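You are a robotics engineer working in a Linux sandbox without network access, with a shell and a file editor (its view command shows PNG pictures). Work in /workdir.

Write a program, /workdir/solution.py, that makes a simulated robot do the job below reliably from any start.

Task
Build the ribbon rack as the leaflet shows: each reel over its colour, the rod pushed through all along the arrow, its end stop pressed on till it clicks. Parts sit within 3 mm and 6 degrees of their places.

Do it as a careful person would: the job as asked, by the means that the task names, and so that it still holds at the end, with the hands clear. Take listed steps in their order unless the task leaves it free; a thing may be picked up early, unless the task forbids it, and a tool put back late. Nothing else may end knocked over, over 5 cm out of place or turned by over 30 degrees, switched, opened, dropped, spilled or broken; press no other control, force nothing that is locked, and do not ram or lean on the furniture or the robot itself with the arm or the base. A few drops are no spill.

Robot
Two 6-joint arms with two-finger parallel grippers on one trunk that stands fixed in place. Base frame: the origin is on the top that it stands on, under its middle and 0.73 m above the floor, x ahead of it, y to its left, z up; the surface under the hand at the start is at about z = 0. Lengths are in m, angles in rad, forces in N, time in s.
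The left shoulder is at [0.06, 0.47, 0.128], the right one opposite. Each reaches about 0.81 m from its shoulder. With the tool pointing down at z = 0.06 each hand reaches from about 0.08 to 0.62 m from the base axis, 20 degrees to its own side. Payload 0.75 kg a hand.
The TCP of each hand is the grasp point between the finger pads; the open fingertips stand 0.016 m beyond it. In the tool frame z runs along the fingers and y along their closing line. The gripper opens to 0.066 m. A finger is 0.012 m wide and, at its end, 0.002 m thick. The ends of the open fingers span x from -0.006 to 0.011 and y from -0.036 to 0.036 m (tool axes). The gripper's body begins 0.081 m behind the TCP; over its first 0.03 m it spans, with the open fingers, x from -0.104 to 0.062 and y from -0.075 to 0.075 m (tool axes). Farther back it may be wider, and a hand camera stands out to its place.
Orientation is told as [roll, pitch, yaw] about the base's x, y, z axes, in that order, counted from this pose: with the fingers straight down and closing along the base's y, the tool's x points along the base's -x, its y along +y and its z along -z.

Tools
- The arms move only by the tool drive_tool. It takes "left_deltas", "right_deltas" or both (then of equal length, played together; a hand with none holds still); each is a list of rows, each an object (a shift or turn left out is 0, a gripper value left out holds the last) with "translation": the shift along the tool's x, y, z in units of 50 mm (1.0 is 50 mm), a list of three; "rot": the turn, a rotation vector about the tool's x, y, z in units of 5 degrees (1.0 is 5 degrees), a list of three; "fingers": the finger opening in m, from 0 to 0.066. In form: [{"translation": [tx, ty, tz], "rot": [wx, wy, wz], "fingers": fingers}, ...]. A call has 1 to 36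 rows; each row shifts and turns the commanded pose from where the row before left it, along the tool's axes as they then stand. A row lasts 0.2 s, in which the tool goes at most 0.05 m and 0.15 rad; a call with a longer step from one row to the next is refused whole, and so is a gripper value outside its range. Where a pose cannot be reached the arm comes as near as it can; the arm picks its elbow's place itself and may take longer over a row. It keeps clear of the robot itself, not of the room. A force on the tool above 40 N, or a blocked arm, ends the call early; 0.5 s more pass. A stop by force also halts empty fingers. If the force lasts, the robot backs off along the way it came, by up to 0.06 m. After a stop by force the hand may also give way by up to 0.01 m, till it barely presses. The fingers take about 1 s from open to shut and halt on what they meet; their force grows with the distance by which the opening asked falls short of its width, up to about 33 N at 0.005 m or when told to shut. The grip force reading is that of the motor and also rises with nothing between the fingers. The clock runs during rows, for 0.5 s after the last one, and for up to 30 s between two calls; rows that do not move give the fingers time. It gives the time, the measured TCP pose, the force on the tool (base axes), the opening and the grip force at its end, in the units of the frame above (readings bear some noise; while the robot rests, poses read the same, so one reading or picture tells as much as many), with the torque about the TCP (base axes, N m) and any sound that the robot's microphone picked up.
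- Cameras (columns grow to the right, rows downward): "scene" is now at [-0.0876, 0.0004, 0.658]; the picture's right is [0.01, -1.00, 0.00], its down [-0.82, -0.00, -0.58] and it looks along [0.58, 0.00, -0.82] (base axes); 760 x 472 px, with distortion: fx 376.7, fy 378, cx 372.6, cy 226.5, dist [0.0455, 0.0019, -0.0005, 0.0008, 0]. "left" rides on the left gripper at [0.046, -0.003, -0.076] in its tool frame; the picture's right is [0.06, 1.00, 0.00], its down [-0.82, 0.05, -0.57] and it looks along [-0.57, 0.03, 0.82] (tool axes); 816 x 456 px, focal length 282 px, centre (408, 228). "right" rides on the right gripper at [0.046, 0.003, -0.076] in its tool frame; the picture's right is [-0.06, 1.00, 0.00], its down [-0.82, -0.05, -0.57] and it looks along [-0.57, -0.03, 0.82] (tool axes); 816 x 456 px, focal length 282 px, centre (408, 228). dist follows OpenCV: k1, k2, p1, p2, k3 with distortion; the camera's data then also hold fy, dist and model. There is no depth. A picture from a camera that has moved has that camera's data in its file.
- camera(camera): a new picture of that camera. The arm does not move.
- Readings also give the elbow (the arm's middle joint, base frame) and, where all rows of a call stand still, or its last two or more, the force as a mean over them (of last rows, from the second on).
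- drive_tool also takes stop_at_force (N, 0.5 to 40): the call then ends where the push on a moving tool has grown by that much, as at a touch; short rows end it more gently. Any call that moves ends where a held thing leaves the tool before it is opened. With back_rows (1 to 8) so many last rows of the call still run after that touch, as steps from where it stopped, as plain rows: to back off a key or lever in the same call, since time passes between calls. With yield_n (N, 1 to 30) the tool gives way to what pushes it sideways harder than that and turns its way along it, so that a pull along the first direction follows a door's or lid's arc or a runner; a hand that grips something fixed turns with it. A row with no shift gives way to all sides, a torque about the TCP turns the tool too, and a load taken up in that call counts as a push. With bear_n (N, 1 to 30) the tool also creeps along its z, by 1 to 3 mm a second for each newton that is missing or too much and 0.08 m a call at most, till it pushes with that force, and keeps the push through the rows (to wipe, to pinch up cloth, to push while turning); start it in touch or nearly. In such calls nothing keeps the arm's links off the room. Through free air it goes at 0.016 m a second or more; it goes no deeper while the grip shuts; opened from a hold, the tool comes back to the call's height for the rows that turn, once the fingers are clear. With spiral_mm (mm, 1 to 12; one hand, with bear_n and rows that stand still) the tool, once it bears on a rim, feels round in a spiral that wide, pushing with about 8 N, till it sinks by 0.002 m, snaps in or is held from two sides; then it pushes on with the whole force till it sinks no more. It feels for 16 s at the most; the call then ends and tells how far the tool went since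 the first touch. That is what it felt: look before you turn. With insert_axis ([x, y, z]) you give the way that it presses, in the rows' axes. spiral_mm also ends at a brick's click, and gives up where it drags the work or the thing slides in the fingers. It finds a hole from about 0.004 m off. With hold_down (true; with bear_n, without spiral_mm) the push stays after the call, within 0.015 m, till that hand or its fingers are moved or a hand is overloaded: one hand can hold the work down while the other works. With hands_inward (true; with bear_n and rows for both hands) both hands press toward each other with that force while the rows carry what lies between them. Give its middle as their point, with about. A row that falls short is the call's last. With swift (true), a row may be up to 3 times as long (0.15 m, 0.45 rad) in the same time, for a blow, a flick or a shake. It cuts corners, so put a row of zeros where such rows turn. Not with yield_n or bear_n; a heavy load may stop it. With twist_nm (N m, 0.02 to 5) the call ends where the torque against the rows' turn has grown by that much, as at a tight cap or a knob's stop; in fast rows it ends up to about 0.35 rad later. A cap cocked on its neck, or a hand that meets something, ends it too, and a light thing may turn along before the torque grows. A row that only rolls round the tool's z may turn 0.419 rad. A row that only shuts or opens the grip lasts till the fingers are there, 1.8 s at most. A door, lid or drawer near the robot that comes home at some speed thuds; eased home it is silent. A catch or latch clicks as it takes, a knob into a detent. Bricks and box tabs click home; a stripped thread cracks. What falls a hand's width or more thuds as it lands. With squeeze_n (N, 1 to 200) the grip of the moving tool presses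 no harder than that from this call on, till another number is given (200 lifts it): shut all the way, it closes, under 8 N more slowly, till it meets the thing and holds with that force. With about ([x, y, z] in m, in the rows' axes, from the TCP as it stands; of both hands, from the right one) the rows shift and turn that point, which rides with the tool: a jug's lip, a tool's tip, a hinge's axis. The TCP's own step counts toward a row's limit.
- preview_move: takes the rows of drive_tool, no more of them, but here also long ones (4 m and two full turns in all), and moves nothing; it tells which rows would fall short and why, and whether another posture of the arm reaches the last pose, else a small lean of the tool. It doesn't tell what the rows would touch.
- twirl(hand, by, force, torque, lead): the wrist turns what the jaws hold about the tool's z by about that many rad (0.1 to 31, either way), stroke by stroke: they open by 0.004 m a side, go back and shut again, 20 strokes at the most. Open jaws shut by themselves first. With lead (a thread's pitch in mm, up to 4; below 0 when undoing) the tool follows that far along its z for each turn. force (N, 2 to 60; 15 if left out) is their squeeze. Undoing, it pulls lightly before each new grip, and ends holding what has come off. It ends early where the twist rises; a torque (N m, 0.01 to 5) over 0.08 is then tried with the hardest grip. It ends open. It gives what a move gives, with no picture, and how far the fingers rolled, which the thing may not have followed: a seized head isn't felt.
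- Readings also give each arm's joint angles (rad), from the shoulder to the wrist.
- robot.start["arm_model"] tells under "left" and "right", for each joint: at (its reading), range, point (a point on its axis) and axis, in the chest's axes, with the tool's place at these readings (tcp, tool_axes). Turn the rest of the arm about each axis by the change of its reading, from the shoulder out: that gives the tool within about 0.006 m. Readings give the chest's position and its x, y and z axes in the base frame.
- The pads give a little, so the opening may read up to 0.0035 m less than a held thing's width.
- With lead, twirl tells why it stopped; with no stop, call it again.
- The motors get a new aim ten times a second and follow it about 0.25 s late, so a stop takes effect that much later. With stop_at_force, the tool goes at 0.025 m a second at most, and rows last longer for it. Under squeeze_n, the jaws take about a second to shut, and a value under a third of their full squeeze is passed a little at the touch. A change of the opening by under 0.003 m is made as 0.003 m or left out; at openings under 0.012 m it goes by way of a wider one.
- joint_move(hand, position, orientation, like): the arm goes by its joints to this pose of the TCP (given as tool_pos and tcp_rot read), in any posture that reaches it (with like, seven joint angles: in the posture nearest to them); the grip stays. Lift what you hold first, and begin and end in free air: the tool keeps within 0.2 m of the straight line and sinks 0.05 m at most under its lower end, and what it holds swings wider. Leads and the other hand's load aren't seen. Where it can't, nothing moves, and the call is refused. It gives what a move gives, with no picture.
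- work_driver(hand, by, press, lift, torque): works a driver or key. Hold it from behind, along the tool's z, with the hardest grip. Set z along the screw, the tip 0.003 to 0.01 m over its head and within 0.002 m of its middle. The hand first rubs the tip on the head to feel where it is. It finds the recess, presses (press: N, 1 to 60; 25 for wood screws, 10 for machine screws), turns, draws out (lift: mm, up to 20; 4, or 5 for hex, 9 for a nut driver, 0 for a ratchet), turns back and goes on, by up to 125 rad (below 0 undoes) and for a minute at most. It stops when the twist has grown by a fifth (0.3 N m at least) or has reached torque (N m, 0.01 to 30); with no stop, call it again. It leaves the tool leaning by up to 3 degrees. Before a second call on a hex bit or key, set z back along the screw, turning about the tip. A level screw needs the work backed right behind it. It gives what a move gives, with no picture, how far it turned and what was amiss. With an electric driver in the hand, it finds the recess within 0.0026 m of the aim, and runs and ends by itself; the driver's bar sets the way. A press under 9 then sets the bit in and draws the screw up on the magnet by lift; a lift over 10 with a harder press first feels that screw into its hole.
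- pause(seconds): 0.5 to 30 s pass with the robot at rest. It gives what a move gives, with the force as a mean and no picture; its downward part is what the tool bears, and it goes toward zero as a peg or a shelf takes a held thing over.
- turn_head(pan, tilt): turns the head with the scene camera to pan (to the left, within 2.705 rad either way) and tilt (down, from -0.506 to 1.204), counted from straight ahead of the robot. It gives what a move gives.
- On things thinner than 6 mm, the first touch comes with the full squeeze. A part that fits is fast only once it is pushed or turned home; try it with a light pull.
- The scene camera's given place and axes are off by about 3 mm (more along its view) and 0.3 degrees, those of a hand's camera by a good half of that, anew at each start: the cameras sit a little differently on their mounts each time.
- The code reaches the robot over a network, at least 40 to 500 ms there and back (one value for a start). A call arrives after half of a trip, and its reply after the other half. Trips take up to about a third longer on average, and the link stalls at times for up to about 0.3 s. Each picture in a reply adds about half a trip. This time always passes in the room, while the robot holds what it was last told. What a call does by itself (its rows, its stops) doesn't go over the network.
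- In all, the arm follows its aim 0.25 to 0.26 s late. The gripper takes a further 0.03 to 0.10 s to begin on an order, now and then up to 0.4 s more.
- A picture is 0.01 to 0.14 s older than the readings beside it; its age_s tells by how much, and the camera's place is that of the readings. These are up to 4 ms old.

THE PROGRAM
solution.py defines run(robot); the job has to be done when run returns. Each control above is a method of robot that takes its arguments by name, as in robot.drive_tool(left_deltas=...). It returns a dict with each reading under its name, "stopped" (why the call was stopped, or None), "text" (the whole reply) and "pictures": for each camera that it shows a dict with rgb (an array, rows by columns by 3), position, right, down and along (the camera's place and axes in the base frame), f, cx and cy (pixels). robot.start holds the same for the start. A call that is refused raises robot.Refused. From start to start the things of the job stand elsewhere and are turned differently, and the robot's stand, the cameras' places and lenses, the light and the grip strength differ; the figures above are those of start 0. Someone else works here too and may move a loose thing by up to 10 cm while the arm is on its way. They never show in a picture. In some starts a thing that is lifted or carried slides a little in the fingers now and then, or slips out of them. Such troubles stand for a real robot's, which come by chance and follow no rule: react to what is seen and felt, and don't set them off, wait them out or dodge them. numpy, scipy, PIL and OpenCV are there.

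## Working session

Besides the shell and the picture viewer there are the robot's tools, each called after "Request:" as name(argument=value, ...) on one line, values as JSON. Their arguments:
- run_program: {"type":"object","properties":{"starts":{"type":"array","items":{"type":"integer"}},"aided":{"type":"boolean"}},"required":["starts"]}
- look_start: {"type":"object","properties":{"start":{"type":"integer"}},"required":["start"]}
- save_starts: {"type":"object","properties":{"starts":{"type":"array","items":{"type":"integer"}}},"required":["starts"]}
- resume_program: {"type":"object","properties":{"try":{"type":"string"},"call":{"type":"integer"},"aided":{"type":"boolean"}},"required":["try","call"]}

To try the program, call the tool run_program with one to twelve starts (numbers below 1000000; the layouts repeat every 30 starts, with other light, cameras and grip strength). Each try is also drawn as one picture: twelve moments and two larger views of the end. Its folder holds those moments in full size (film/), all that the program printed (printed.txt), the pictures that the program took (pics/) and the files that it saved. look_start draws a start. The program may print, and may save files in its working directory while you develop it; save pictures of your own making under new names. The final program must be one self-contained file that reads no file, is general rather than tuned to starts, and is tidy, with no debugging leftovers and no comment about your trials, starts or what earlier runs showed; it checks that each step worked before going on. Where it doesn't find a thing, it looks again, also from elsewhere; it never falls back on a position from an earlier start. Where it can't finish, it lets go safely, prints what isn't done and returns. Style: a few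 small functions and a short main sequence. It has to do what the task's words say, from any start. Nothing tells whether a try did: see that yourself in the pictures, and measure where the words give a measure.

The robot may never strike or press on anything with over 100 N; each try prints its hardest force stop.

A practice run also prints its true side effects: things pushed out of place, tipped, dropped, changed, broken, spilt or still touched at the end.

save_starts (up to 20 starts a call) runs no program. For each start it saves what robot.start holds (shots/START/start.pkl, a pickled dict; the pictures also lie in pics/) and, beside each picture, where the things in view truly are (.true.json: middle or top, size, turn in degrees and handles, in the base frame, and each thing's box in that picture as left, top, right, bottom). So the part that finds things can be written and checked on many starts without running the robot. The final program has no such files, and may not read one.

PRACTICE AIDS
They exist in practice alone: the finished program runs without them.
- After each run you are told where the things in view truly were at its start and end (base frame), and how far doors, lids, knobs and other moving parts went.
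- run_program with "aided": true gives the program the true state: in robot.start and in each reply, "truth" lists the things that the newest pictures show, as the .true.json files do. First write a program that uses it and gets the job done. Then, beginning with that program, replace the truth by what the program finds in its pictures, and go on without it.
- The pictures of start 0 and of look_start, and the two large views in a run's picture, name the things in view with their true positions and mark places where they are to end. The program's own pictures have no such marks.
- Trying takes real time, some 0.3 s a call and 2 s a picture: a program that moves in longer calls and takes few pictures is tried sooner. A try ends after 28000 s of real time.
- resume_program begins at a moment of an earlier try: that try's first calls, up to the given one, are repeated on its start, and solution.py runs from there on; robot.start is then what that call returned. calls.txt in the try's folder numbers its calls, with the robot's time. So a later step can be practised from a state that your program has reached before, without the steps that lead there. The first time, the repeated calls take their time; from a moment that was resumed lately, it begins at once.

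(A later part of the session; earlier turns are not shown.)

```bash
cd /workdir; ls; ls runs; wc -l src/*.py dev.py; cat src/00_head.py src/10_shapes.py src/20_models.py
```

```text
__pycache__
bundle.py
dev.py
mont.py
pics
runs
shots
solution.py
src
start0
t1.py
t10.py
t11.py
t12.py
t13.py
t2.py
t3.py
t4.py
t5.py
t6.py
t7.py
t8.py
t9.py
v
xlib.py
zoom.py
003_start12
004_start0
005_start13
006_start25
007_start25
008_start25
009_start25
010_start25
011_start25
012_start25
013_start25
014_start25
015_start25
016_start25
017_start25
018_start25
019_start25
   49 src/00_head.py
   71 src/10_shapes.py
   65 src/20_models.py
  206 src/30_vision.py
  143 src/40_arm.py
   82 src/50_hand.py
   63 dev.py
  679 total
"""Builds the ribbon rack: dividers, reels, rod, end stop, guide bar and scale.

Every thing has a small model of convex solids whose outline is fitted to the pictures.
The hands are steered by what their own cameras see of the held part and of its place.
Lengths are in metres, angles in degrees, and poses are 4 x 4 matrices.
"""
import cv2
import numpy as np
from scipy.spatial.transform import Rotation

MM = 0.001


# ---------------------------------------------------------------- poses

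def shift(x=0.0, y=0.0, z=0.0):
    pose = np.eye(4)
    pose[:3, 3] = x, y, z
    return pose


def turn(x=0.0, y=0.0, z=0.0):
    pose = np.eye(4)
    pose[:3, :3] = Rotation.from_rotvec([x, y, z], degrees=True).as_matrix()
    return pose


def from_twist(twist):
    return shift(*twist[:3]) @ turn(*twist[3:])


def to_twist(pose):
    return np.r_[pose[:3, 3], Rotation.from_matrix(pose[:3, :3]).as_rotvec(degrees=True)]


def between(a, b):
    """Shift and turn from pose a to pose b, in the axes of a."""
    return to_twist(inv(a) @ b)


def apply(pose, points):
    return np.asarray(points) @ pose[:3, :3].T + pose[:3, 3]


def heading(pose):
    return np.degrees(np.arctan2(pose[1, 0], pose[0, 0]))


inv, norm = np.linalg.inv, np.linalg.norm


# ---------------------------------------------------------------- shapes

class Shape:
    """Convex solids, each given in mm as (first end polygon, second end polygon, colour)."""

    def __init__(self, solids):
        normals, offsets, ends, faces, owners, starts = [], [], [], [], [], []
        for index, (a, b, _) in enumerate(solids):
            a, b = np.array(a) * MM, np.array(b) * MM
            a2, b2, first, count = np.roll(a, -1, 0), np.roll(b, -1, 0), len(normals), len(a)
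            normal = np.vstack([np.cross(b2 - a, b - a2), np.cross(a, a2).sum(0), np.cross(b, b2).sum(0)])
            normal /= norm(normal, axis=1, keepdims=True)
            on_face = np.vstack([a, a[0], b[0]])
            normal *= np.sign(((on_face - (a + b).mean(0) / 2) * normal).sum(1))[:, None]
            starts.append(first)
            normals += list(normal)
            offsets += list((normal * on_face).sum(1))
            for i in range(count):
                ends += [(a[i], b[i]), (a[i], a2[i]), (b[i], b2[i])]
                faces += [(first + i, first + other) for other in ((i - 1) % count, count, count + 1)]
                owners += [index] * 3
        self.normals, self.offsets, self.starts = np.float32(normals), np.float32(offsets), starts
        self.ends, self.faces, self.owners = np.array(ends), np.array(faces), np.array(owners)
        self.colours = np.array([solid[2] for solid in solids], float)
        self.corners = self.ends[:, 0]
        self.radius = norm(self.ends, axis=2).max()

    def silhouette(self, eye):
        facing = self.normals @ eye > self.offsets
        rim = facing[self.faces[:, 0]] != facing[self.faces[:, 1]]
        return self.ends[rim], self.owners[rim]

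    def cast(self, eye, rays):
        """Depth and index of the first solid on each ray."""
        depth, solid = np.full(len(rays), np.inf), np.zeros(len(rays), int)
        near = norm(np.cross(rays, eye), axis=1) < self.radius * norm(rays, axis=1)
        slope = np.float32(rays[near]) @ self.normals.T + np.float32(1e-12)
        cut = np.float32(self.offsets - self.normals @ eye) / slope
        enter = np.maximum.reduceat(np.where(slope < 0, cut, -np.inf), self.starts, axis=1)
        leave = np.minimum.reduceat(np.where(slope > 0, cut, np.inf), self.starts, axis=1)
        enter[(enter >= leave) | (enter < 0)] = np.inf
        depth[near], solid[near] = enter.min(1), enter.argmin(1)
        return depth, solid


def prism(axis, low, high, polygon, colour, upper=None):
    ends = (polygon, low), (polygon if upper is None else upper, high)
    return (*(np.insert(np.array(p, float), axis, at, axis=1) for p, at in ends), colour)


def box(x, y, z, colour):
    return prism(2, *z, [(x[0], y[0]), (x[1], y[0]), (x[1], y[1]), (x[0], y[1])], colour)


def disc(axis, low, high, radius, colour, at=(0, 0), upper=None, sides=20):
    angles = np.arange(sides) * 2 * np.pi / sides
    ring = np.c_[np.cos(angles), np.sin(angles)] * (1 + 3.3 / sides ** 2)
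    return prism(axis, low, high, ring * radius + at, colour, ring * (upper or radius) + at)


def around(middle, half):
    return middle - half, middle + half


class Body:
    """A shape at a pose."""

    def __init__(self, name, shape, pose):
        self.name, self.shape, self.pose = name, shape, pose


# ---------------------------------------------------------------- the things, in mm and RGB

TABLE, WALNUT, HOLLOW, BEECH = (115, 145, 120), (122, 86, 70), (36, 24, 18), (205, 165, 120)
WHITE, BRASS, STEEL, GREY, BLACK = (205, 198, 192), (205, 160, 60), (205, 207, 212), (130, 130, 138), (48, 48, 50)
RIBBONS = {'purple': (140, 85, 160), 'blue': (70, 100, 170), 'green': (75, 140, 88),
           'yellow': (230, 185, 60), 'red': (190, 58, 62)}
UNKNOWN = (np.nan,) * 3

DECK, ROW, PITCH, GROOVE, PEGS = 18, 18, 40, -48, ((-115, -28), (115, -28))
SLOTS = [PITCH * (i - 2.5) for i in range(6)]
CRADLES = {colour: PITCH * (2 - i) for i, colour in enumerate(RIBBONS)}


def base_shape():
    """x runs along the base to the arrow's end, y from the scale's groove to the reels."""
    face = DECK - 1, DECK + 0.02
    solids = [box((-139.5, 139.5), (-57.8, 57.8), (2, DECK), WALNUT), box((-102.2, 102.2), around(GROOVE, 1.85), face, HOLLOW),
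              box((125.6, 138), around(ROW, 4.9), face, WHITE),
              prism(2, *face, [(125.6, ROW - 12), (125.6, ROW + 12), (110.2, ROW)], WHITE)]
    solids += [box(around(x, 6.2), around(ROW, 23.3), face, HOLLOW) for x in SLOTS]
    solids += [box(around(x, 11.9), around(ROW + side, 2.9), (DECK, DECK + 5.7), RIBBONS[colour])
               for colour, x in CRADLES.items() for side in (-19, 19)]
    for at in PEGS:
        solids += [disc(2, DECK, DECK + 4, 6.4, BRASS, at, sides=12), disc(2, DECK, DECK + 18, 2.75, BRASS, at, sides=8)]
    return Shape(solids)


def divider_shape():
    corner = [(9 + 14 * np.cos(a), 47 + 14 * np.sin(a)) for a in np.linspace(0, np.pi / 2, 5)]
    return Shape([prism(0, -6, 6, [(-23, 0), (23, 0)] + corner + [(-y, z) for y, z in corner[::-1]], BEECH)])


def reel_shape(colour):
    return Shape([disc(0, -12, -10.4, 29, WHITE, sides=32), disc(0, 10.4, 12, 29, WHITE, sides=32),
                  disc(0, -11, 11, 26.8, colour, sides=32), disc(0, -12.02, 12.02, 22, colour),
                  disc(0, -12.04, 12.04, 13, WHITE), disc(0, -12.06, 12.06, 7.5, np.multiply(colour, 0.5), sides=12)])


def finger_shape(side, tip, root, back, colour):
    """A tapering finger; tip and root are given as (least x, greatest x, thickness, z)."""
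    ends = [[(x0, -back * side), (x1, -back * side), (x1, y * side), (x0, y * side)] for x0, x1, y, _ in (tip, root)]
    return prism(2, tip[3], root[3], ends[0], colour, ends[1])


BASE, DIVIDER = base_shape(), divider_shape()
REELS = {name: reel_shape(colour) for name, colour in RIBBONS.items()}
ROD = Shape([disc(0, -125.5, -103.5, 10.8, BLACK), disc(0, -103.5, 118, 4.8, STEEL, sides=16),
             disc(0, 118, 125.5, 4.8, STEEL, upper=1.8, sides=16)])
STOP = Shape([disc(0, -11, 9, 10.8, BLACK), disc(0, 9, 11, 10.8, BLACK, upper=8.5), disc(0, -11.02, 0, 5.2, (5, 5, 5))])
BAR = Shape([box((-125, 125), (-7, 7), (0, 10), BEECH)] + [disc(2, 1, 10.02, 3.5, HOLLOW, (x, 0), sides=12) for x, _ in PEGS])
SCALE = Shape([box((-101.6, 101.6), (-1.45, 1.45), (0, 30), (225, 180, 70))])
DIVIDER_TRAY = Shape([box((-130, 130), (-32.2, 32.2), (0, 12.5), GREY)])
REEL_TRAY = Shape([box((-135, 135), (-30, 30), (0, 4.5), GREY)])
ROD_TRAY = Shape([box((-125, 126), (-66, 18), (0, 4.5), (150, 148, 155))])
SCALE_TRAY = Shape([box((-60, 60), (-16, 16), (0, 12), GREY)])
FINGERTIPS = {side: Shape([finger_shape(side, (-1.85, 8, 1.85, 15.7), (-7.9, 17, 11, -20.3), 0, BLACK)]) for side in (-1, 1)}
FINGER_ROOTS = {side: Shape([finger_shape(side, (-10, 19, 13, -18), (-14, 27, 19, -45), 1, UNKNOWN),
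                             box((-14, 32), (-side, 24 * side), (-64, -45), UNKNOWN)]) for side in (-1, 1)}
FINGER_MASKS = {side: Shape([finger_shape(side, (-3, 9.2, 2.8, 17), (-9.5, 18.5, 12.5, -20), 0.6, UNKNOWN)]) for side in (-1, 1)}


def finger_bodies(tool, opening, kinds=(FINGER_MASKS, FINGER_ROOTS)):
    return [Body('finger', shapes[side], tool @ shift(y=side * opening / 2)) for shapes in kinds for side in (-1, 1)]
```

```bash
cd /workdir; cat src/30_vision.py src/40_arm.py
```

```text
# ---------------------------------------------------------------- fitting outlines to pictures

def tone(rgb):
    """Log brightness and log chroma: their steps do not depend on exposure or colour cast."""
    r, g, b = np.moveaxis(np.log(rgb + 10.0), -1, 0)
    return np.stack([(r + g + b) * 0.15, r - g, (r + g) * 0.4 - b * 0.8], -1)


class View:
    """A picture without lens distortion, and the pose of its camera."""

    def __init__(self, picture):
        rgb, self.f = picture['rgb'], picture['f']
        self.centre = np.array([picture['cx'], picture['cy']]) - 0.5
        if 'dist' in picture:
            lens, plain = (np.array([[self.f, 0, self.centre[0]], [0, fy, self.centre[1]], [0, 0, 1]])
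                           for fy in (picture['fy'], self.f))
            rgb = cv2.undistort(rgb, lens, np.array(picture['dist']), None, plain)
        self.rgb = cv2.GaussianBlur(np.float32(rgb), (0, 0), 0.7)
        self.size = np.array(rgb.shape[1::-1])
        self.pose = shift(*picture['position'])
        axes = np.c_[picture['right'], picture['down'], picture['along']]
        self.pose[:3, :3] = Rotation.from_matrix(axes).as_matrix()
        self.slopes = None

    def project(self, points):
        local = apply(inv(self.pose), points)
        return self.centre + self.f * local[..., :2] / np.maximum(local[..., 2:], 0.005), local[..., 2]

    def rays(self, pixels):
        return np.c_[(pixels - self.centre) / self.f, np.ones(len(pixels))] @ self.pose[:3, :3].T

    def on_level(self, pixels, height):
        rays, eye = self.rays(pixels), self.pose[:3, 3]
        return eye + rays * ((height - eye[2]) / np.minimum(rays[:, 2:], -1e-3))

    def sample(self, pixels):
        return cv2.remap(self.rgb, np.float32(pixels), None, cv2.INTER_LINEAR, borderMode=cv2.BORDER_REPLICATE)

    def cast(self, bodies, pixels):
        """Depth, body index, solid index and colour that the models give at these pixels."""
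        rays, count = self.rays(pixels), len(pixels)
        depth, body, solid = np.full(count, np.inf), np.full(count, -1), np.zeros(count, int)
        colour = np.tile(np.array(TABLE, float), (count, 1))
        for index, b in enumerate(bodies):
            d, s = b.shape.cast(apply(inv(b.pose), self.pose[:3, 3]), rays @ b.pose[:3, :3])
            hit = d < depth
            depth[hit], body[hit], solid[hit], colour[hit] = d[hit], index, s[hit], b.shape.colours[s[hit]]
        return depth, body, solid, colour


class Outline:
    """Points on the visible outlines of some bodies, with the step in tone that each should show."""

    def __init__(self, view, bodies, others, spacing):
        ends, owners = [], []
        for index, b in enumerate(bodies):
            e, s = b.shape.silhouette(apply(inv(b.pose), view.pose[:3, 3]))
            ends.append(apply(b.pose, e))
            owners.append(np.c_[np.full(len(s), index), s])
        ends, owners = np.vstack(ends), np.vstack(owners)
        pixels, depth = view.project(ends)
        depth = np.maximum(depth, 0.02)
        run = pixels[:, 1] - pixels[:, 0]
        length = np.minimum(norm(run, axis=1), 2000) + 1e-6
        total = np.cumsum(length)
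        along = np.arange(spacing / 2, total[-1], spacing)
        edge = np.searchsorted(total, along)
        part = 1 - (total[edge] - along) / length[edge]
        part = part * depth[edge, 0] / (part * depth[edge, 0] + (1 - part) * depth[edge, 1])
        points = ends[edge, 0] + part[:, None] * (ends[edge, 1] - ends[edge, 0])
        pixels, depth = view.project(points)
        keep = (depth > 0.02) & (pixels > 3).all(1) & (pixels < view.size - 4).all(1)
        points, pixels, depth, edge = points[keep], pixels[keep], depth[keep], edge[keep]
        run = view.project(points + 1e-3 * (ends[edge, 1] - ends[edge, 0]))[0] - pixels
        normals = np.c_[run[:, 1], -run[:, 0]] / (norm(run, axis=1, keepdims=True) + 1e-12)
        sides = [view.cast(bodies + others, pixels + side * normals) for side in (-1.0, 1.0)]
        own = [(body == owners[edge, 0]) & (solid == owners[edge, 1]) for _, body, solid, _ in sides]
        behind = np.where(own[0], sides[1][0], sides[0][0]) > depth - 2 * MM
        steps = tone(sides[1][3]) - tone(sides[0][3])
        keep = (own[0] != own[1]) & behind & (norm(steps, axis=1) > 0.1)
        self.points, self.normals, self.steps = points[keep], normals[keep], steps[keep]
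        self.owners = owners[edge][keep]

    def responses(self, view, reach):
        """How well each place along each point's normal looks like its edge."""
        offsets = np.arange(-reach - 2, reach + 3)
        across = view.project(self.points)[0][:, None] + offsets[:, None] * self.normals[:, None]
        tangents = (self.normals[:, ::-1] * (1.3, -1.3))[:, None]
        rgb = sum(view.sample(across + k * tangents) for k in (-1, 0, 1)) / 3
        tones = tone(rgb)
        step = tones[:, 4:] - tones[:, :-4]
        size, wanted = norm(step, axis=2) + 1e-6, norm(self.steps, axis=1, keepdims=True)
        likeness = np.maximum((step * self.steps[:, None]).sum(2) / size / wanted, 0)
        strength = np.minimum(size / np.minimum(0.5 * wanted, 0.3), 1) * likeness ** 1.5
        slope = norm(rgb[:, 3:-1] - rgb[:, 1:-3], axis=2)
        before, here, after = slope[:, :-2], slope[:, 1:-1], slope[:, 2:]
        peak = (here >= before) & (here > after)
        fraction = 0.5 * (before - after) / np.minimum(before - 2 * here + after, -1e-6)
        return offsets[3:-3] + np.clip(fraction, -0.5, 0.5), strength[:, 1:-1] * peak

    def matches(self, view, within=1.3):
        """For each point, from 0 to 1, how clearly its edge lies where the model has it."""
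        if not len(self.points):
            return np.zeros(0)
        offsets, strength = self.responses(view, 4)
        return (strength * (abs(offsets) < within)).max(1)


def pixel_rates(view, points, pivot):
    """Motion of the points' pixels for each unit of a twist about the pivot."""
    rates = []
    for axis, unit in enumerate([1e-5] * 3 + [0.01] * 3):
        motion = pivot @ from_twist(np.eye(6)[axis] * unit) @ inv(pivot)
        rates.append((view.project(apply(motion, points))[0] - view.project(points)[0]) / unit)
    return np.stack(rates, -1)


def move_bodies(bodies, pivot, twist):
    motion = pivot @ from_twist(twist) @ inv(pivot)
    for b in bodies:
        b.pose = motion @ b.pose
    return motion


def refine(view, bodies, others, pivot, slack, reaches, twist=None, spacing=4):
    """Moves the bodies as one onto their edges in the picture; returns the twist about the pivot."""
    twist = np.zeros(6) if twist is None else twist
    prior = 1 / np.square(slack)
    for reach in reaches:
        outline = Outline(view, bodies, others, spacing)
        if len(outline.points) < 8:
            break
        offsets, strength = outline.responses(view, int(2 * reach) + 2)
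        rates = np.einsum('ni,nij->nj', outline.normals, pixel_rates(view, outline.points, pivot @ from_twist(twist)))
        step, rows = np.zeros(6), np.arange(len(rates))
        for width in np.geomspace(reach, max(reach / 3, 0.6), 5):
            miss = offsets - (rates @ step)[:, None]
            weight = strength ** 2 / (1 + (miss / width) ** 2) ** 2
            best = weight.argmax(1)
            weighted = rates.T * weight[rows, best] / (0.5 + width ** 2)
            step = np.linalg.solve(weighted @ rates + np.diag(prior), weighted @ offsets[rows, best] - prior * twist)
        move_bodies(bodies, pivot @ from_twist(twist), step)
        twist = to_twist(from_twist(twist) @ from_twist(step))
    return twist


def coarse_scores(view, outline, pivot, twists):
    """How well the outline lies on the picture's edges after each of many twists."""
    if view.slopes is None:
        tones = np.float32(tone(cv2.GaussianBlur(view.rgb, (0, 0), 1.6)))
        view.slopes = [cv2.Sobel(tones, cv2.CV_32F, dx, 1 - dx, scale=0.125) for dx in (1, 0)]
    local = apply(inv(pivot), outline.points)
    turned = np.einsum('kij,nj->kni', Rotation.from_rotvec(twists[:, 3:], degrees=True).as_matrix(), local)
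    pixels = np.float32(view.project(apply(pivot, turned + twists[:, None, :3]))[0])
    slope = sum(cv2.remap(s, pixels, None, cv2.INTER_LINEAR) * np.float32(n)[:, None]
                for s, n in zip(view.slopes, outline.normals.T))
    wanted = norm(outline.steps, axis=1)
    along = np.einsum('kni,ni->kn', slope, np.float32(outline.steps / wanted[:, None]))
    likeness = np.maximum(along, 0) / (np.sqrt(np.einsum('kni,kni->kn', slope, slope)) + 1e-6)
    return (np.clip(along / np.minimum(0.12 * wanted, 0.07), 0, 1) * likeness ** 2).mean(1)


def agreement(view, bodies, others):
    """Share of the bodies' outline that the picture bears out, and the number of points that it rests on."""
    matches = Outline(view, bodies, others, 3).matches(view)
    return (matches.mean() if len(matches) > 7 else 0.0), len(matches)


def fit(view, bodies, others, pivot, slack, wide=True):
    """Fits the bodies within about twice the slack (three shifts, three turns about the pivot)."""
    slack, poses, seeds = np.array(slack, float), [b.pose for b in bodies], [np.zeros(6)]
    if wide:
        seeds += likely_twists(view, bodies, others, pivot, slack)
    results = []
    for seed in seeds:
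        move_bodies(bodies, pivot, seed)
        twist = refine(view, bodies, others, pivot, slack, (5, 3, 1.5), seed)
        share, count = agreement(view, bodies, others)
        results.append((share * (1 - 0.01 * np.sum(np.square(twist / slack))), share, count, twist))
        for b, pose in zip(bodies, poses):
            b.pose = pose
    _, share, count, twist = max(results, key=lambda result: result[0])
    move_bodies(bodies, pivot, twist)
    return share, count, twist


def likely_twists(view, bodies, others, pivot, slack, wanted=3):
    """Starting points for a fit, from a random search that narrows round its best finds."""
    outline, random = Outline(view, bodies, others, 4), np.random.default_rng(0)
    if len(outline.points) < 8:
        return []
    pick = random.permutation(len(outline.points))[:160]
    outline.points, outline.normals, outline.steps = outline.points[pick], outline.normals[pick], outline.steps[pick]
    twists = random.normal(size=(3000, 6)) * slack
    for spread in (0.3, 0.15, 0.08, 0):
        scores = coarse_scores(view, outline, pivot, twists) - 0.002 * np.square(twists / slack).sum(1)
        best = twists[np.argsort(-scores)[:40]]
        twists = np.vstack([best, np.repeat(best, 25, 0) + random.normal(size=(1000, 6)) * slack * spread])
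    rates, found = pixel_rates(view, outline.points, pivot), []
    for twist in best:
        if all(norm(rates @ (twist - other), axis=1).mean() > 5 for other in found):
            found.append(twist)
    return found[:wanted]


# ---------------------------------------------------------------- the arms

DOWN = turn(y=180)
JOINT_LIMITS = np.array([(-170, 170), (-88, 78), (14, 163), (-170, 170), (12, 123), (-171, 171)])
JOINT_SETS = [np.flatnonzero([n >> k & 1 for k in range(6)]) for n in range(1, 64)]


class Trouble(Exception):
    """A step did not work out."""


class Arm:
    """One arm as its motors read it: kinematics, the pose last commanded (aim) and the lag of its joints."""

    def __init__(self, robot, side):
        self.robot, self.side, self.sign = robot, side, 1 if side == 'left' else -1
        model = robot.start['arm_model'][side]
        points = np.array([model['point'][i] for i in (1, 3, 5)] + [model['tcp']])
        self.shoulder = points[0] + robot.start['chest position']
        self.links = norm(np.diff(points, axis=0), axis=1)
        self.take(robot.start)
        self.aim = self.reading
        self.play = np.array([0.4, 1.2, 1.0, 0.4, 0.55, 0.4])
        sag = np.array([0, 0.8, 0.3, 0, 0, 0])
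        self.lag = {1: sag - self.play / 2, -1: sag + self.play / 2}
        self.way = np.ones(6)

    def take(self, reply):
        self.reply, self.opening = reply, reply[self.side + '_gripper_width']
        self.force = np.array(reply[self.side + '_contact_force'])
        self.reading = shift(*reply[self.side + '_tool_pos'])
        self.reading[:3, :3] = Rotation.from_euler('xyz', reply[self.side + '_tcp_rot']).as_matrix() @ DOWN[:3, :3]

    @property
    def joints(self):
        return self.inverse(self.reading)

    def forward(self, q):
        upper, fore, hand = self.links
        return (shift(*self.shoulder) @ turn(z=q[0]) @ turn(y=q[1]) @ shift(z=upper) @ turn(y=q[2]) @ shift(z=fore)
                @ turn(z=q[3]) @ turn(y=q[4]) @ turn(z=q[5]) @ shift(z=hand))

    def inverse(self, pose):
        upper, fore, hand = self.links
        x, y, z = wrist = pose[:3, 3] - hand * pose[:3, 2] - self.shoulder
        elbow = np.arccos(np.clip((wrist @ wrist - upper ** 2 - fore ** 2) / (2 * upper * fore), -1, 1))
        lean = np.arctan2(np.hypot(x, y), z) - np.arctan2(fore * np.sin(elbow), upper + fore * np.cos(elbow))
        q = np.degrees([np.arctan2(y, x), lean, elbow])
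        rest = inv(turn(z=q[0]) @ turn(y=q[1] + q[2])) @ pose
        return np.r_[q, Rotation.from_matrix(rest[:3, :3]).as_euler('ZYZ', degrees=True)]

    def room(self, pose):
        """Degrees left to the nearest end of a joint; below zero the pose is out of reach."""
        q = self.inverse(pose)
        return min((q - JOINT_LIMITS[:, 0]).min(), (JOINT_LIMITS[:, 1] - q).min())

    def rows(self, aims):
        steps = [between(a, b) for a, b in zip([self.aim] + aims, aims)]
        return [{'translation': (s[:3] / 0.05).tolist(), 'rot': (s[3:] / 5).tolist()} for s in steps]

    def play_out(self, aims, **options):
        """Commands these poses, one a row."""
        for first in range(0, len(aims), 36):
            part = aims[first:first + 36]
            self.take(self.robot.drive_tool(**{self.side + '_deltas': self.rows(part)}, **options))
            self.aim = part[-1]
            if self.reply['stopped'] or 'out of reach' in self.reply['text']:
                self.aim = self.reading
                raise Trouble(f"the {self.side} arm was stopped: {self.reply['stopped'] or 'out of reach'}")

    def line(self, start, goal, pace):
        """Poses on a straight line; the tool turns the way round that the joints allow."""
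        first, last = self.inverse(start), self.inverse(goal)
        swing = max(norm(between(start, goal)[3:]), abs(last[5] - first[5]) + abs(last[0] - first[0]))
        count = int(max(norm(goal[:3, 3] - start[:3, 3]) / pace, swing / 5.5)) + 1
        poses = []
        for part in np.arange(1, count + 1) / count:
            pose = self.forward(first + part * (last - first))
            pose[:3, 3] = start[:3, 3] + part * (goal[:3, 3] - start[:3, 3])
            poses.append(pose)
        return poses

    def travel(self, goals, pace):
        """Goes through free air along straight lines, each joint aimed ahead by its lag."""
        poses = [self.reading]
        for goal in goals:
            if self.room(goal) < -6:
                raise Trouble(f'the {self.side} arm cannot reach {goal[:3, 3].round(3)}')
            poses += self.line(poses[-1], goal, pace)
        path = np.array([self.inverse(pose) for pose in poses])
        lag, aims = path[0] - self.inverse(self.aim), []
        for before, q in zip(path, path[1:]):
            wanted = np.where(q > before, self.lag[1], self.lag[-1])
            lag += np.clip(wanted - lag, *np.outer((-1, 1), np.minimum(8 * abs(q - before), 1)))
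            aims.append(self.forward(q - lag))
        self.play_out(aims)
        self.note_lag(path[max(len(path) - 3, 0)], abs(path[-1] - path[-2]) > 0.1)

    def note_lag(self, before, valid=True):
        moved, lag = self.joints - before, self.joints - self.inverse(self.aim)
        for j in np.flatnonzero((abs(moved) > 0.1) & valid):
            way = int(np.sign(moved[j]))
            self.way[j], self.lag[way][j], self.lag[-way][j] = way, lag[j], lag[j] + way * self.play[j]

    def step_joints(self, step):
        """Turns single joints by small angles, taking up the play that friction gives them."""
        aim, now = self.inverse(self.aim), self.joints
        for j in np.flatnonzero(step):
            aim[j] = now[j] + step[j] - self.lag[int(np.sign(step[j]))][j]
        self.play_out(self.line(self.aim, self.forward(aim), 0.012))
        moved, lag = self.joints - now, self.joints - aim
        for j in np.flatnonzero(step):
            way = int(np.sign(step[j]))
            if abs(moved[j]) <= 0.1:
                self.lag[way][j] = lag[j]
            elif way != self.way[j]:
                self.play[j] = np.clip(way * (self.lag[-way][j] - lag[j]), 0.15, 2)
        self.note_lag(now)

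    def rates(self, about):
        q = self.joints
        here = self.forward(q) @ about
        return np.array([between(here, self.forward(q + 0.01 * unit) @ about) for unit in np.eye(6)]).T / 0.01

    def home_in(self, goal, about, within, tries):
        """Brings the reading to the goal with as few joints as will do; the misses count in a frame on the tool."""
        for attempt in range(tries + 1):
            miss = between(self.reading @ about, goal @ about) / within
            if abs(miss).max() < 1 or attempt == tries:
                return attempt, abs(miss).max()
            rates, choices = self.rates(about) / np.array(within)[:, None], []
            for joints in JOINT_SETS:
                used = rates[:, joints]
                step = np.zeros(6)
                step[joints] = np.linalg.solve(used.T @ used + 0.1 * np.eye(len(joints)), used.T @ miss)
                scatter = (np.where(step * self.way < 0, 0.05 + 0.1 * self.play, 0.05) + [0, 0, 0, 0.15, 0.15, 0.15]) * (step != 0)
                choices.append((np.sum(np.square(miss - rates @ step)) + np.sum(np.square(rates * scatter)), step))
            self.step_joints(min(choices, key=lambda choice: choice[0])[1])

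    def grip(self, opening, **options):
        self.take(self.robot.drive_tool(**{self.side + '_deltas': [{'fingers': opening}]}, **options))
```

```bash
cd /workdir; cat src/50_hand.py dev.py; cat runs/014_start25/solution.py
```

```text
# ---------------------------------------------------------------- the hands, steered by their cameras

FIRST_LOOK, NEXT_LOOK = (6 * MM,) * 3 + (3,) * 3, (1.5 * MM,) * 3 + (0.7,) * 3


class Hand(Arm):
    """An arm that knows from its pictures how far its tool truly lies from where it is read."""

    def __init__(self, robot, side, world):
        super().__init__(robot, side)
        self.world, self.load, self.hold = world, None, None
        self.offset, self.skew = np.zeros(3), np.eye(3)
        self.mount = inv(self.reading) @ View(robot.start['pictures'][side]).pose
        self.eye = self.mount

    @property
    def pose(self):
        pose = shift(*self.reading[:3, 3] + self.offset)
        pose[:3, :3] = self.skew @ self.reading[:3, :3]
        return pose

    def as_read(self, pose):
        read = shift(*pose[:3, 3] - self.offset)
        read[:3, :3] = self.skew.T @ pose[:3, :3]
        return read

    def move(self, *goals, pace=0.03):
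        self.travel([self.as_read(goal) for goal in goals], pace)

    def settle(self, goal, within, about=np.eye(4), tries=8):
        return self.home_in(self.as_read(goal), about, np.array(within), tries)

    def picture(self):
        view = View(self.robot.camera(camera=self.side)['pictures'][self.side])
        self.reading = view.pose @ inv(self.mount)
        return self.place_view(view)

    def place_view(self, view):
        view.pose = self.pose @ self.eye
        if self.load:
            self.load.pose = self.pose @ self.hold
        return view

    def clutter(self, bodies):
        """What may hide these bodies or lie behind them."""
        middle = self.pose[:3, 3]
        near = [b for b in self.world if b not in bodies and norm(b.pose[:3, 3] - middle) < 0.25 + b.shape.radius]
        return near + finger_bodies(self.pose, self.opening)

    def calibrate(self):
        """Finds from the open fingertips how the camera sits on the hand."""
        view = self.picture()
        tips = finger_bodies(self.pose, self.opening, [FINGERTIPS])
        share, _, twist = fit(view, tips, finger_bodies(self.pose, self.opening, [FINGER_ROOTS]), view.pose, (2 * MM,) * 3 + (0.2,) * 3)
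        if share > 0.4:
            self.eye = self.eye @ inv(from_twist(twist))
        return share

    def sight(self, view, bodies, slack, least=0.35):
        """Corrects the tool's pose by bodies whose place is taken as known."""
        hidden = [Body(b.name, b.shape, b.pose) for b in bodies]
        share, count, twist = fit(view, hidden, self.clutter(bodies), self.pose, slack, wide=slack[0] > 2 * MM)
        note('sight', self.side, bodies[0].name, share, count, twist)
        if share < least or count < 40:
            return False
        pose = self.pose @ inv(from_twist(twist))
        self.offset, self.skew = pose[:3, 3] - self.reading[:3, 3], pose[:3, :3] @ self.reading[:3, :3].T
        self.place_view(view)
        return True

    def measure(self, view, body, slack, least=0.3):
        """Corrects a body's pose; the slack counts in the body's own axes."""
        before = body.pose
        share, count, twist = fit(view, [body], self.clutter([body]), body.pose, slack, wide=max(slack[:3]) > 2 * MM)
        note('measure', self.side, body.name, share, count, twist)
        if share < least:
            body.pose = before
        if body is self.load:
            self.hold = inv(self.pose) @ body.pose
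        return share >= least
import glob, pickle, time, json, sys
for _f in sorted(glob.glob('/workdir/src/*.py')):
    exec(compile(open(_f).read(), _f, 'exec'), globals())
np.set_printoptions(precision=3, suppress=True, linewidth=170)
from mont import mont
def things(r):
    T = {}
    for t in r['truth']: T.setdefault(t['name'], []).append(t)
    return T
def flat(t): return shift(*t['centre'][:2]) @ turn(z=t['yaw'])
def tool_of(r, h):
    P = shift(*r[h+'_tool_pos']); P[:3,:3] = Rotation.from_euler('xyz', r[h+'_tcp_rot']).as_matrix() @ np.diag([-1.,1,-1]); return P
def mmdeg(t): return np.r_[t[:3]*1000, t[3:]].round(2)
def draw(view, bodies, others=(), s=1, spacing=3, raw=None):
    a = cv2.resize(np.uint8(view.rgb if raw is None else raw)[..., ::-1], None, fx=s, fy=s, interpolation=cv2.INTER_CUBIC)
    o = Outline(view, list(bodies), list(others), spacing); m = o.matches(view)
    for p, k in zip(view.project(o.points)[0], m):
        cv2.circle(a, tuple(np.int32(((p+.5)*s-.5)*16)), 10 if s > 1 else 6, (0, 255, 0) if k > .5 else (0, 255, 255) if k > .2 else (0, 0, 255), -1, cv2.LINE_AA, 4)
    return a
def snap(robot, state, cam, name):
    c = robot.camera(camera=cam)
    pickle.dump({'pic': c['pictures'][cam], 'truth': c.get('truth'), 'r': {k: v for k, v in state.items() if k not in ('pictures',)}, 'cam': cam}, open('%s.pkl' % name, 'wb'))
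    return c
def P(xyz, yaw=0, pitch=0, roll=0): return shift(*xyz) @ turn(z=yaw) @ turn(y=pitch) @ turn(x=roll) @ DOWN
def note(*a):
    out=[]
    for x in a:
        if isinstance(x, np.ndarray) and x.shape == (6,): out.append('['+' '.join('%.1f' % v for v in mmdeg(x))+']')
        elif isinstance(x, (float, np.floating)): out.append('%.2f' % x)
        else: out.append(str(x))
    print(*out)
COUNT=[0]
def shot(hand, view, name, bodies=None, s=1):
    bodies = bodies or [b for b in hand.world if norm(b.pose[:3,3]-hand.pose[:3,3])<.2+b.shape.radius]
    cv2.imwrite('d%03d_%s.png' % (COUNT[0], name), draw(view, bodies, hand.clutter(bodies), s=s)); COUNT[0]+=1
def true_world(start):
    T = things(start); W = {}
    W['base'] = Body('base', BASE, flat(T['rack base'][0]))
    c = np.array([t['centre'] for t in T['divider']]); m = c.mean(0); d = c[-1]-c[0]; yaw = np.degrees(np.arctan2(d[1], d[0]))
    W['divider tray'] = Body('divider tray', DIVIDER_TRAY, shift(*m[:2]) @ turn(z=yaw))
    for i in range(6): W['divider%d' % i] = Body('divider%d' % i, DIVIDER, W['divider tray'].pose @ shift((2.5-i)*.044, 0, .006))
    c = {k: np.array(T[k+' ribbon reel'][0]['centre']) for k in RIBBONS}; yaw = T['red ribbon reel'][0]['yaw']-90
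    W['reel tray'] = Body('reel tray', REEL_TRAY, shift(*np.mean(list(c.values()), 0)[:2]) @ turn(z=yaw))
    for k in RIBBONS: W[k] = Body(k, REELS[k], shift(*c[k]) @ turn(z=yaw))
    t = T['reel rod'][0]; W['rod tray'] = Body('rod tray', ROD_TRAY, flat(t) @ turn(z=90)); W['rod'] = Body('rod', ROD, W['rod tray'].pose @ shift(z=.025))
    W['stop'] = Body('stop', STOP, W['rod tray'].pose @ shift(0, -.051, .016))
    W['bar'] = Body('bar', BAR, flat(T['guide bar'][0]))
    W['scale tray'] = Body('scale tray', SCALE_TRAY, flat(T['brass inch scale'][0])); W['scale'] = Body('scale', SCALE, W['scale tray'].pose @ shift(z=.004))
    return W
LOG=[]
_take=Arm.take
def take(self, reply):
    _take(self, reply)
_play=Arm.play_out
def play_out(self, aims, **o):
    try: _play(self, aims, **o)
    finally:
        LOG.append(dict(side=self.side, t=self.reply['time'], aim=self.inverse(aims[-1]), q=self.joints, f=self.force, m=np.array(self.reply[self.side+'_torque']), n=len(aims)))
        if len(LOG) % 10 == 0: pickle.dump(LOG, open('log.pkl', 'wb'))
Arm.play_out=play_out
def truth_of(robot, name, near, cam='scene'):
    T = things(robot.camera(camera=cam)).get(name, [])
    return min(T, key=lambda t: norm(np.array(t['centre'])-near)) if T else None
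import sys; sys.path.insert(0,'/workdir')
from dev import *
def run(robot):
    W = true_world(robot.start); world = list(W.values())
    L, R = Hand(robot, 'left', world), Hand(robot, 'right', world)
    for a, y in ((L, .3), (R, -.3)):
        a.take(robot.joint_move(hand=a.side, position=[.3, y, .2], orientation=[0, 0, 0])); a.aim = P([.3, y, .2])
        a.calibrate()
    base = W['base']
    for i, slot in ((0, 0), (1, 1), (2, 2)):
        d = W['divider%d' % i]; group = [W['divider tray']] + [W['divider%d' % k] for k in range(i, 6)]
        seat = base.pose @ shift(SLOTS[slot]*MM, ROW*MM, DECK*MM)
        R.move(seat @ shift(.17, 0, .07) @ turn(z=180) @ turn(y=-35) @ DOWN)
        def side(name):
            v = R.picture(); R.sight(v, [base], FIRST_LOOK); L.place_view(L.last)
            c = Body('d', DIVIDER, d.pose); o = [b for b in R.clutter([d])] + finger_bodies(L.pose, L.opening)
            sh, n, tw = fit(v, [c], o, c.pose, [.0005,.003,.003,3,.5,.5])
            note('   SIDE', name, sh, n, between(seat, c.pose)); shot(R, v, name, [c], s=2)
        G = shift(z=.027) @ turn(z=90) @ turn(y=-22) @ DOWN
        L.grip(.04)
        L.move(shift(z=.13-L.pose[2,3]) @ L.pose, d.pose @ shift(z=.09) @ G)
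        v = L.picture(); L.sight(v, group, FIRST_LOOK)
        L.move(d.pose @ shift(z=.06) @ G)
        v = L.picture(); L.sight(v, group, NEXT_LOOK); L.measure(v, d, [.001,.001,.0003,1,1,1])
        L.grip(.024)
        L.settle(d.pose @ shift(z=.057) @ G, [.001,.002,.003,1,1,1])
        L.move(d.pose @ shift(z=.003) @ G, pace=.012)
        L.settle(d.pose @ G, [.002,.001,.002,.7,1,.7])
        L.grip(0)
        v = L.picture(); L.sight(v, group, NEXT_LOOK); shot(L, v, 'at')
        L.load, L.hold = d, inv(L.pose) @ d.pose; note('hold', between(inv(G), L.hold))
        L.move(shift(z=.02) @ L.pose, pace=.005)
        L.move(shift(z=.07) @ L.pose)
        corner = np.array([6, 23, 0])*MM
        def at(dx, dy, dz, k): return seat @ shift(*corner+np.array([dx,dy,dz])*MM) @ turn(-5*k, 5*k) @ shift(*-corner) @ inv(L.hold)
        L.move(at(-1,-3,70,1), at(-1,-3,14,1))
        v = L.last = L.picture(); L.sight(v, [base], FIRST_LOOK); L.measure(v, d, [.001,.0005,.0002,.3,.5,.5])
        L.move(at(-1,-3,8,1), pace=.003)
        print(L.settle(at(-1,-3,7,1), [.0006,.0015,.002,1,1,.6], L.hold, 5))
        v = L.picture(); L.sight(v, [base], NEXT_LOOK); note('above', between(seat, d.pose)); side('above')
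        for name, way in (('down', (-1,-3,-3,1)), ('over', (1.5,2,-5,1)), ('in', (1,1.5,-8,.4)), ('in2', (0,0,-10,0))):
            L.move(at(*way), pace=.002)
            v = L.picture(); L.sight(v, [base], NEXT_LOOK); note(name, between(seat, d.pose), L.force); side(name)
        L.grip(.022); L.load = None; side('open')
        L.move(shift(z=.06) @ L.pose, pace=.015); side('clear')
        print(truth_of(robot, 'divider', seat[:3,3], 'right'))
        L.grip(0)
        top = seat @ shift(z=.061+.016) @ turn(z=90) @ turn(y=-15) @ DOWN
        L.move(top @ shift(z=-.01)); L.move(top @ shift(z=-.003), pace=.003)
        for z in (-8, -16, -24, -32):
            L.move(shift(z=z*MM) @ top, pace=.003); note('press', z, between(top, L.pose), L.force, [l for l in L.reply['text'].split('\n') if 'sound' in l or 'hear' in l])
        L.move(top @ shift(z=-.03)); side('pressed')
        print(truth_of(robot, 'divider', seat[:3,3], 'right'))
```

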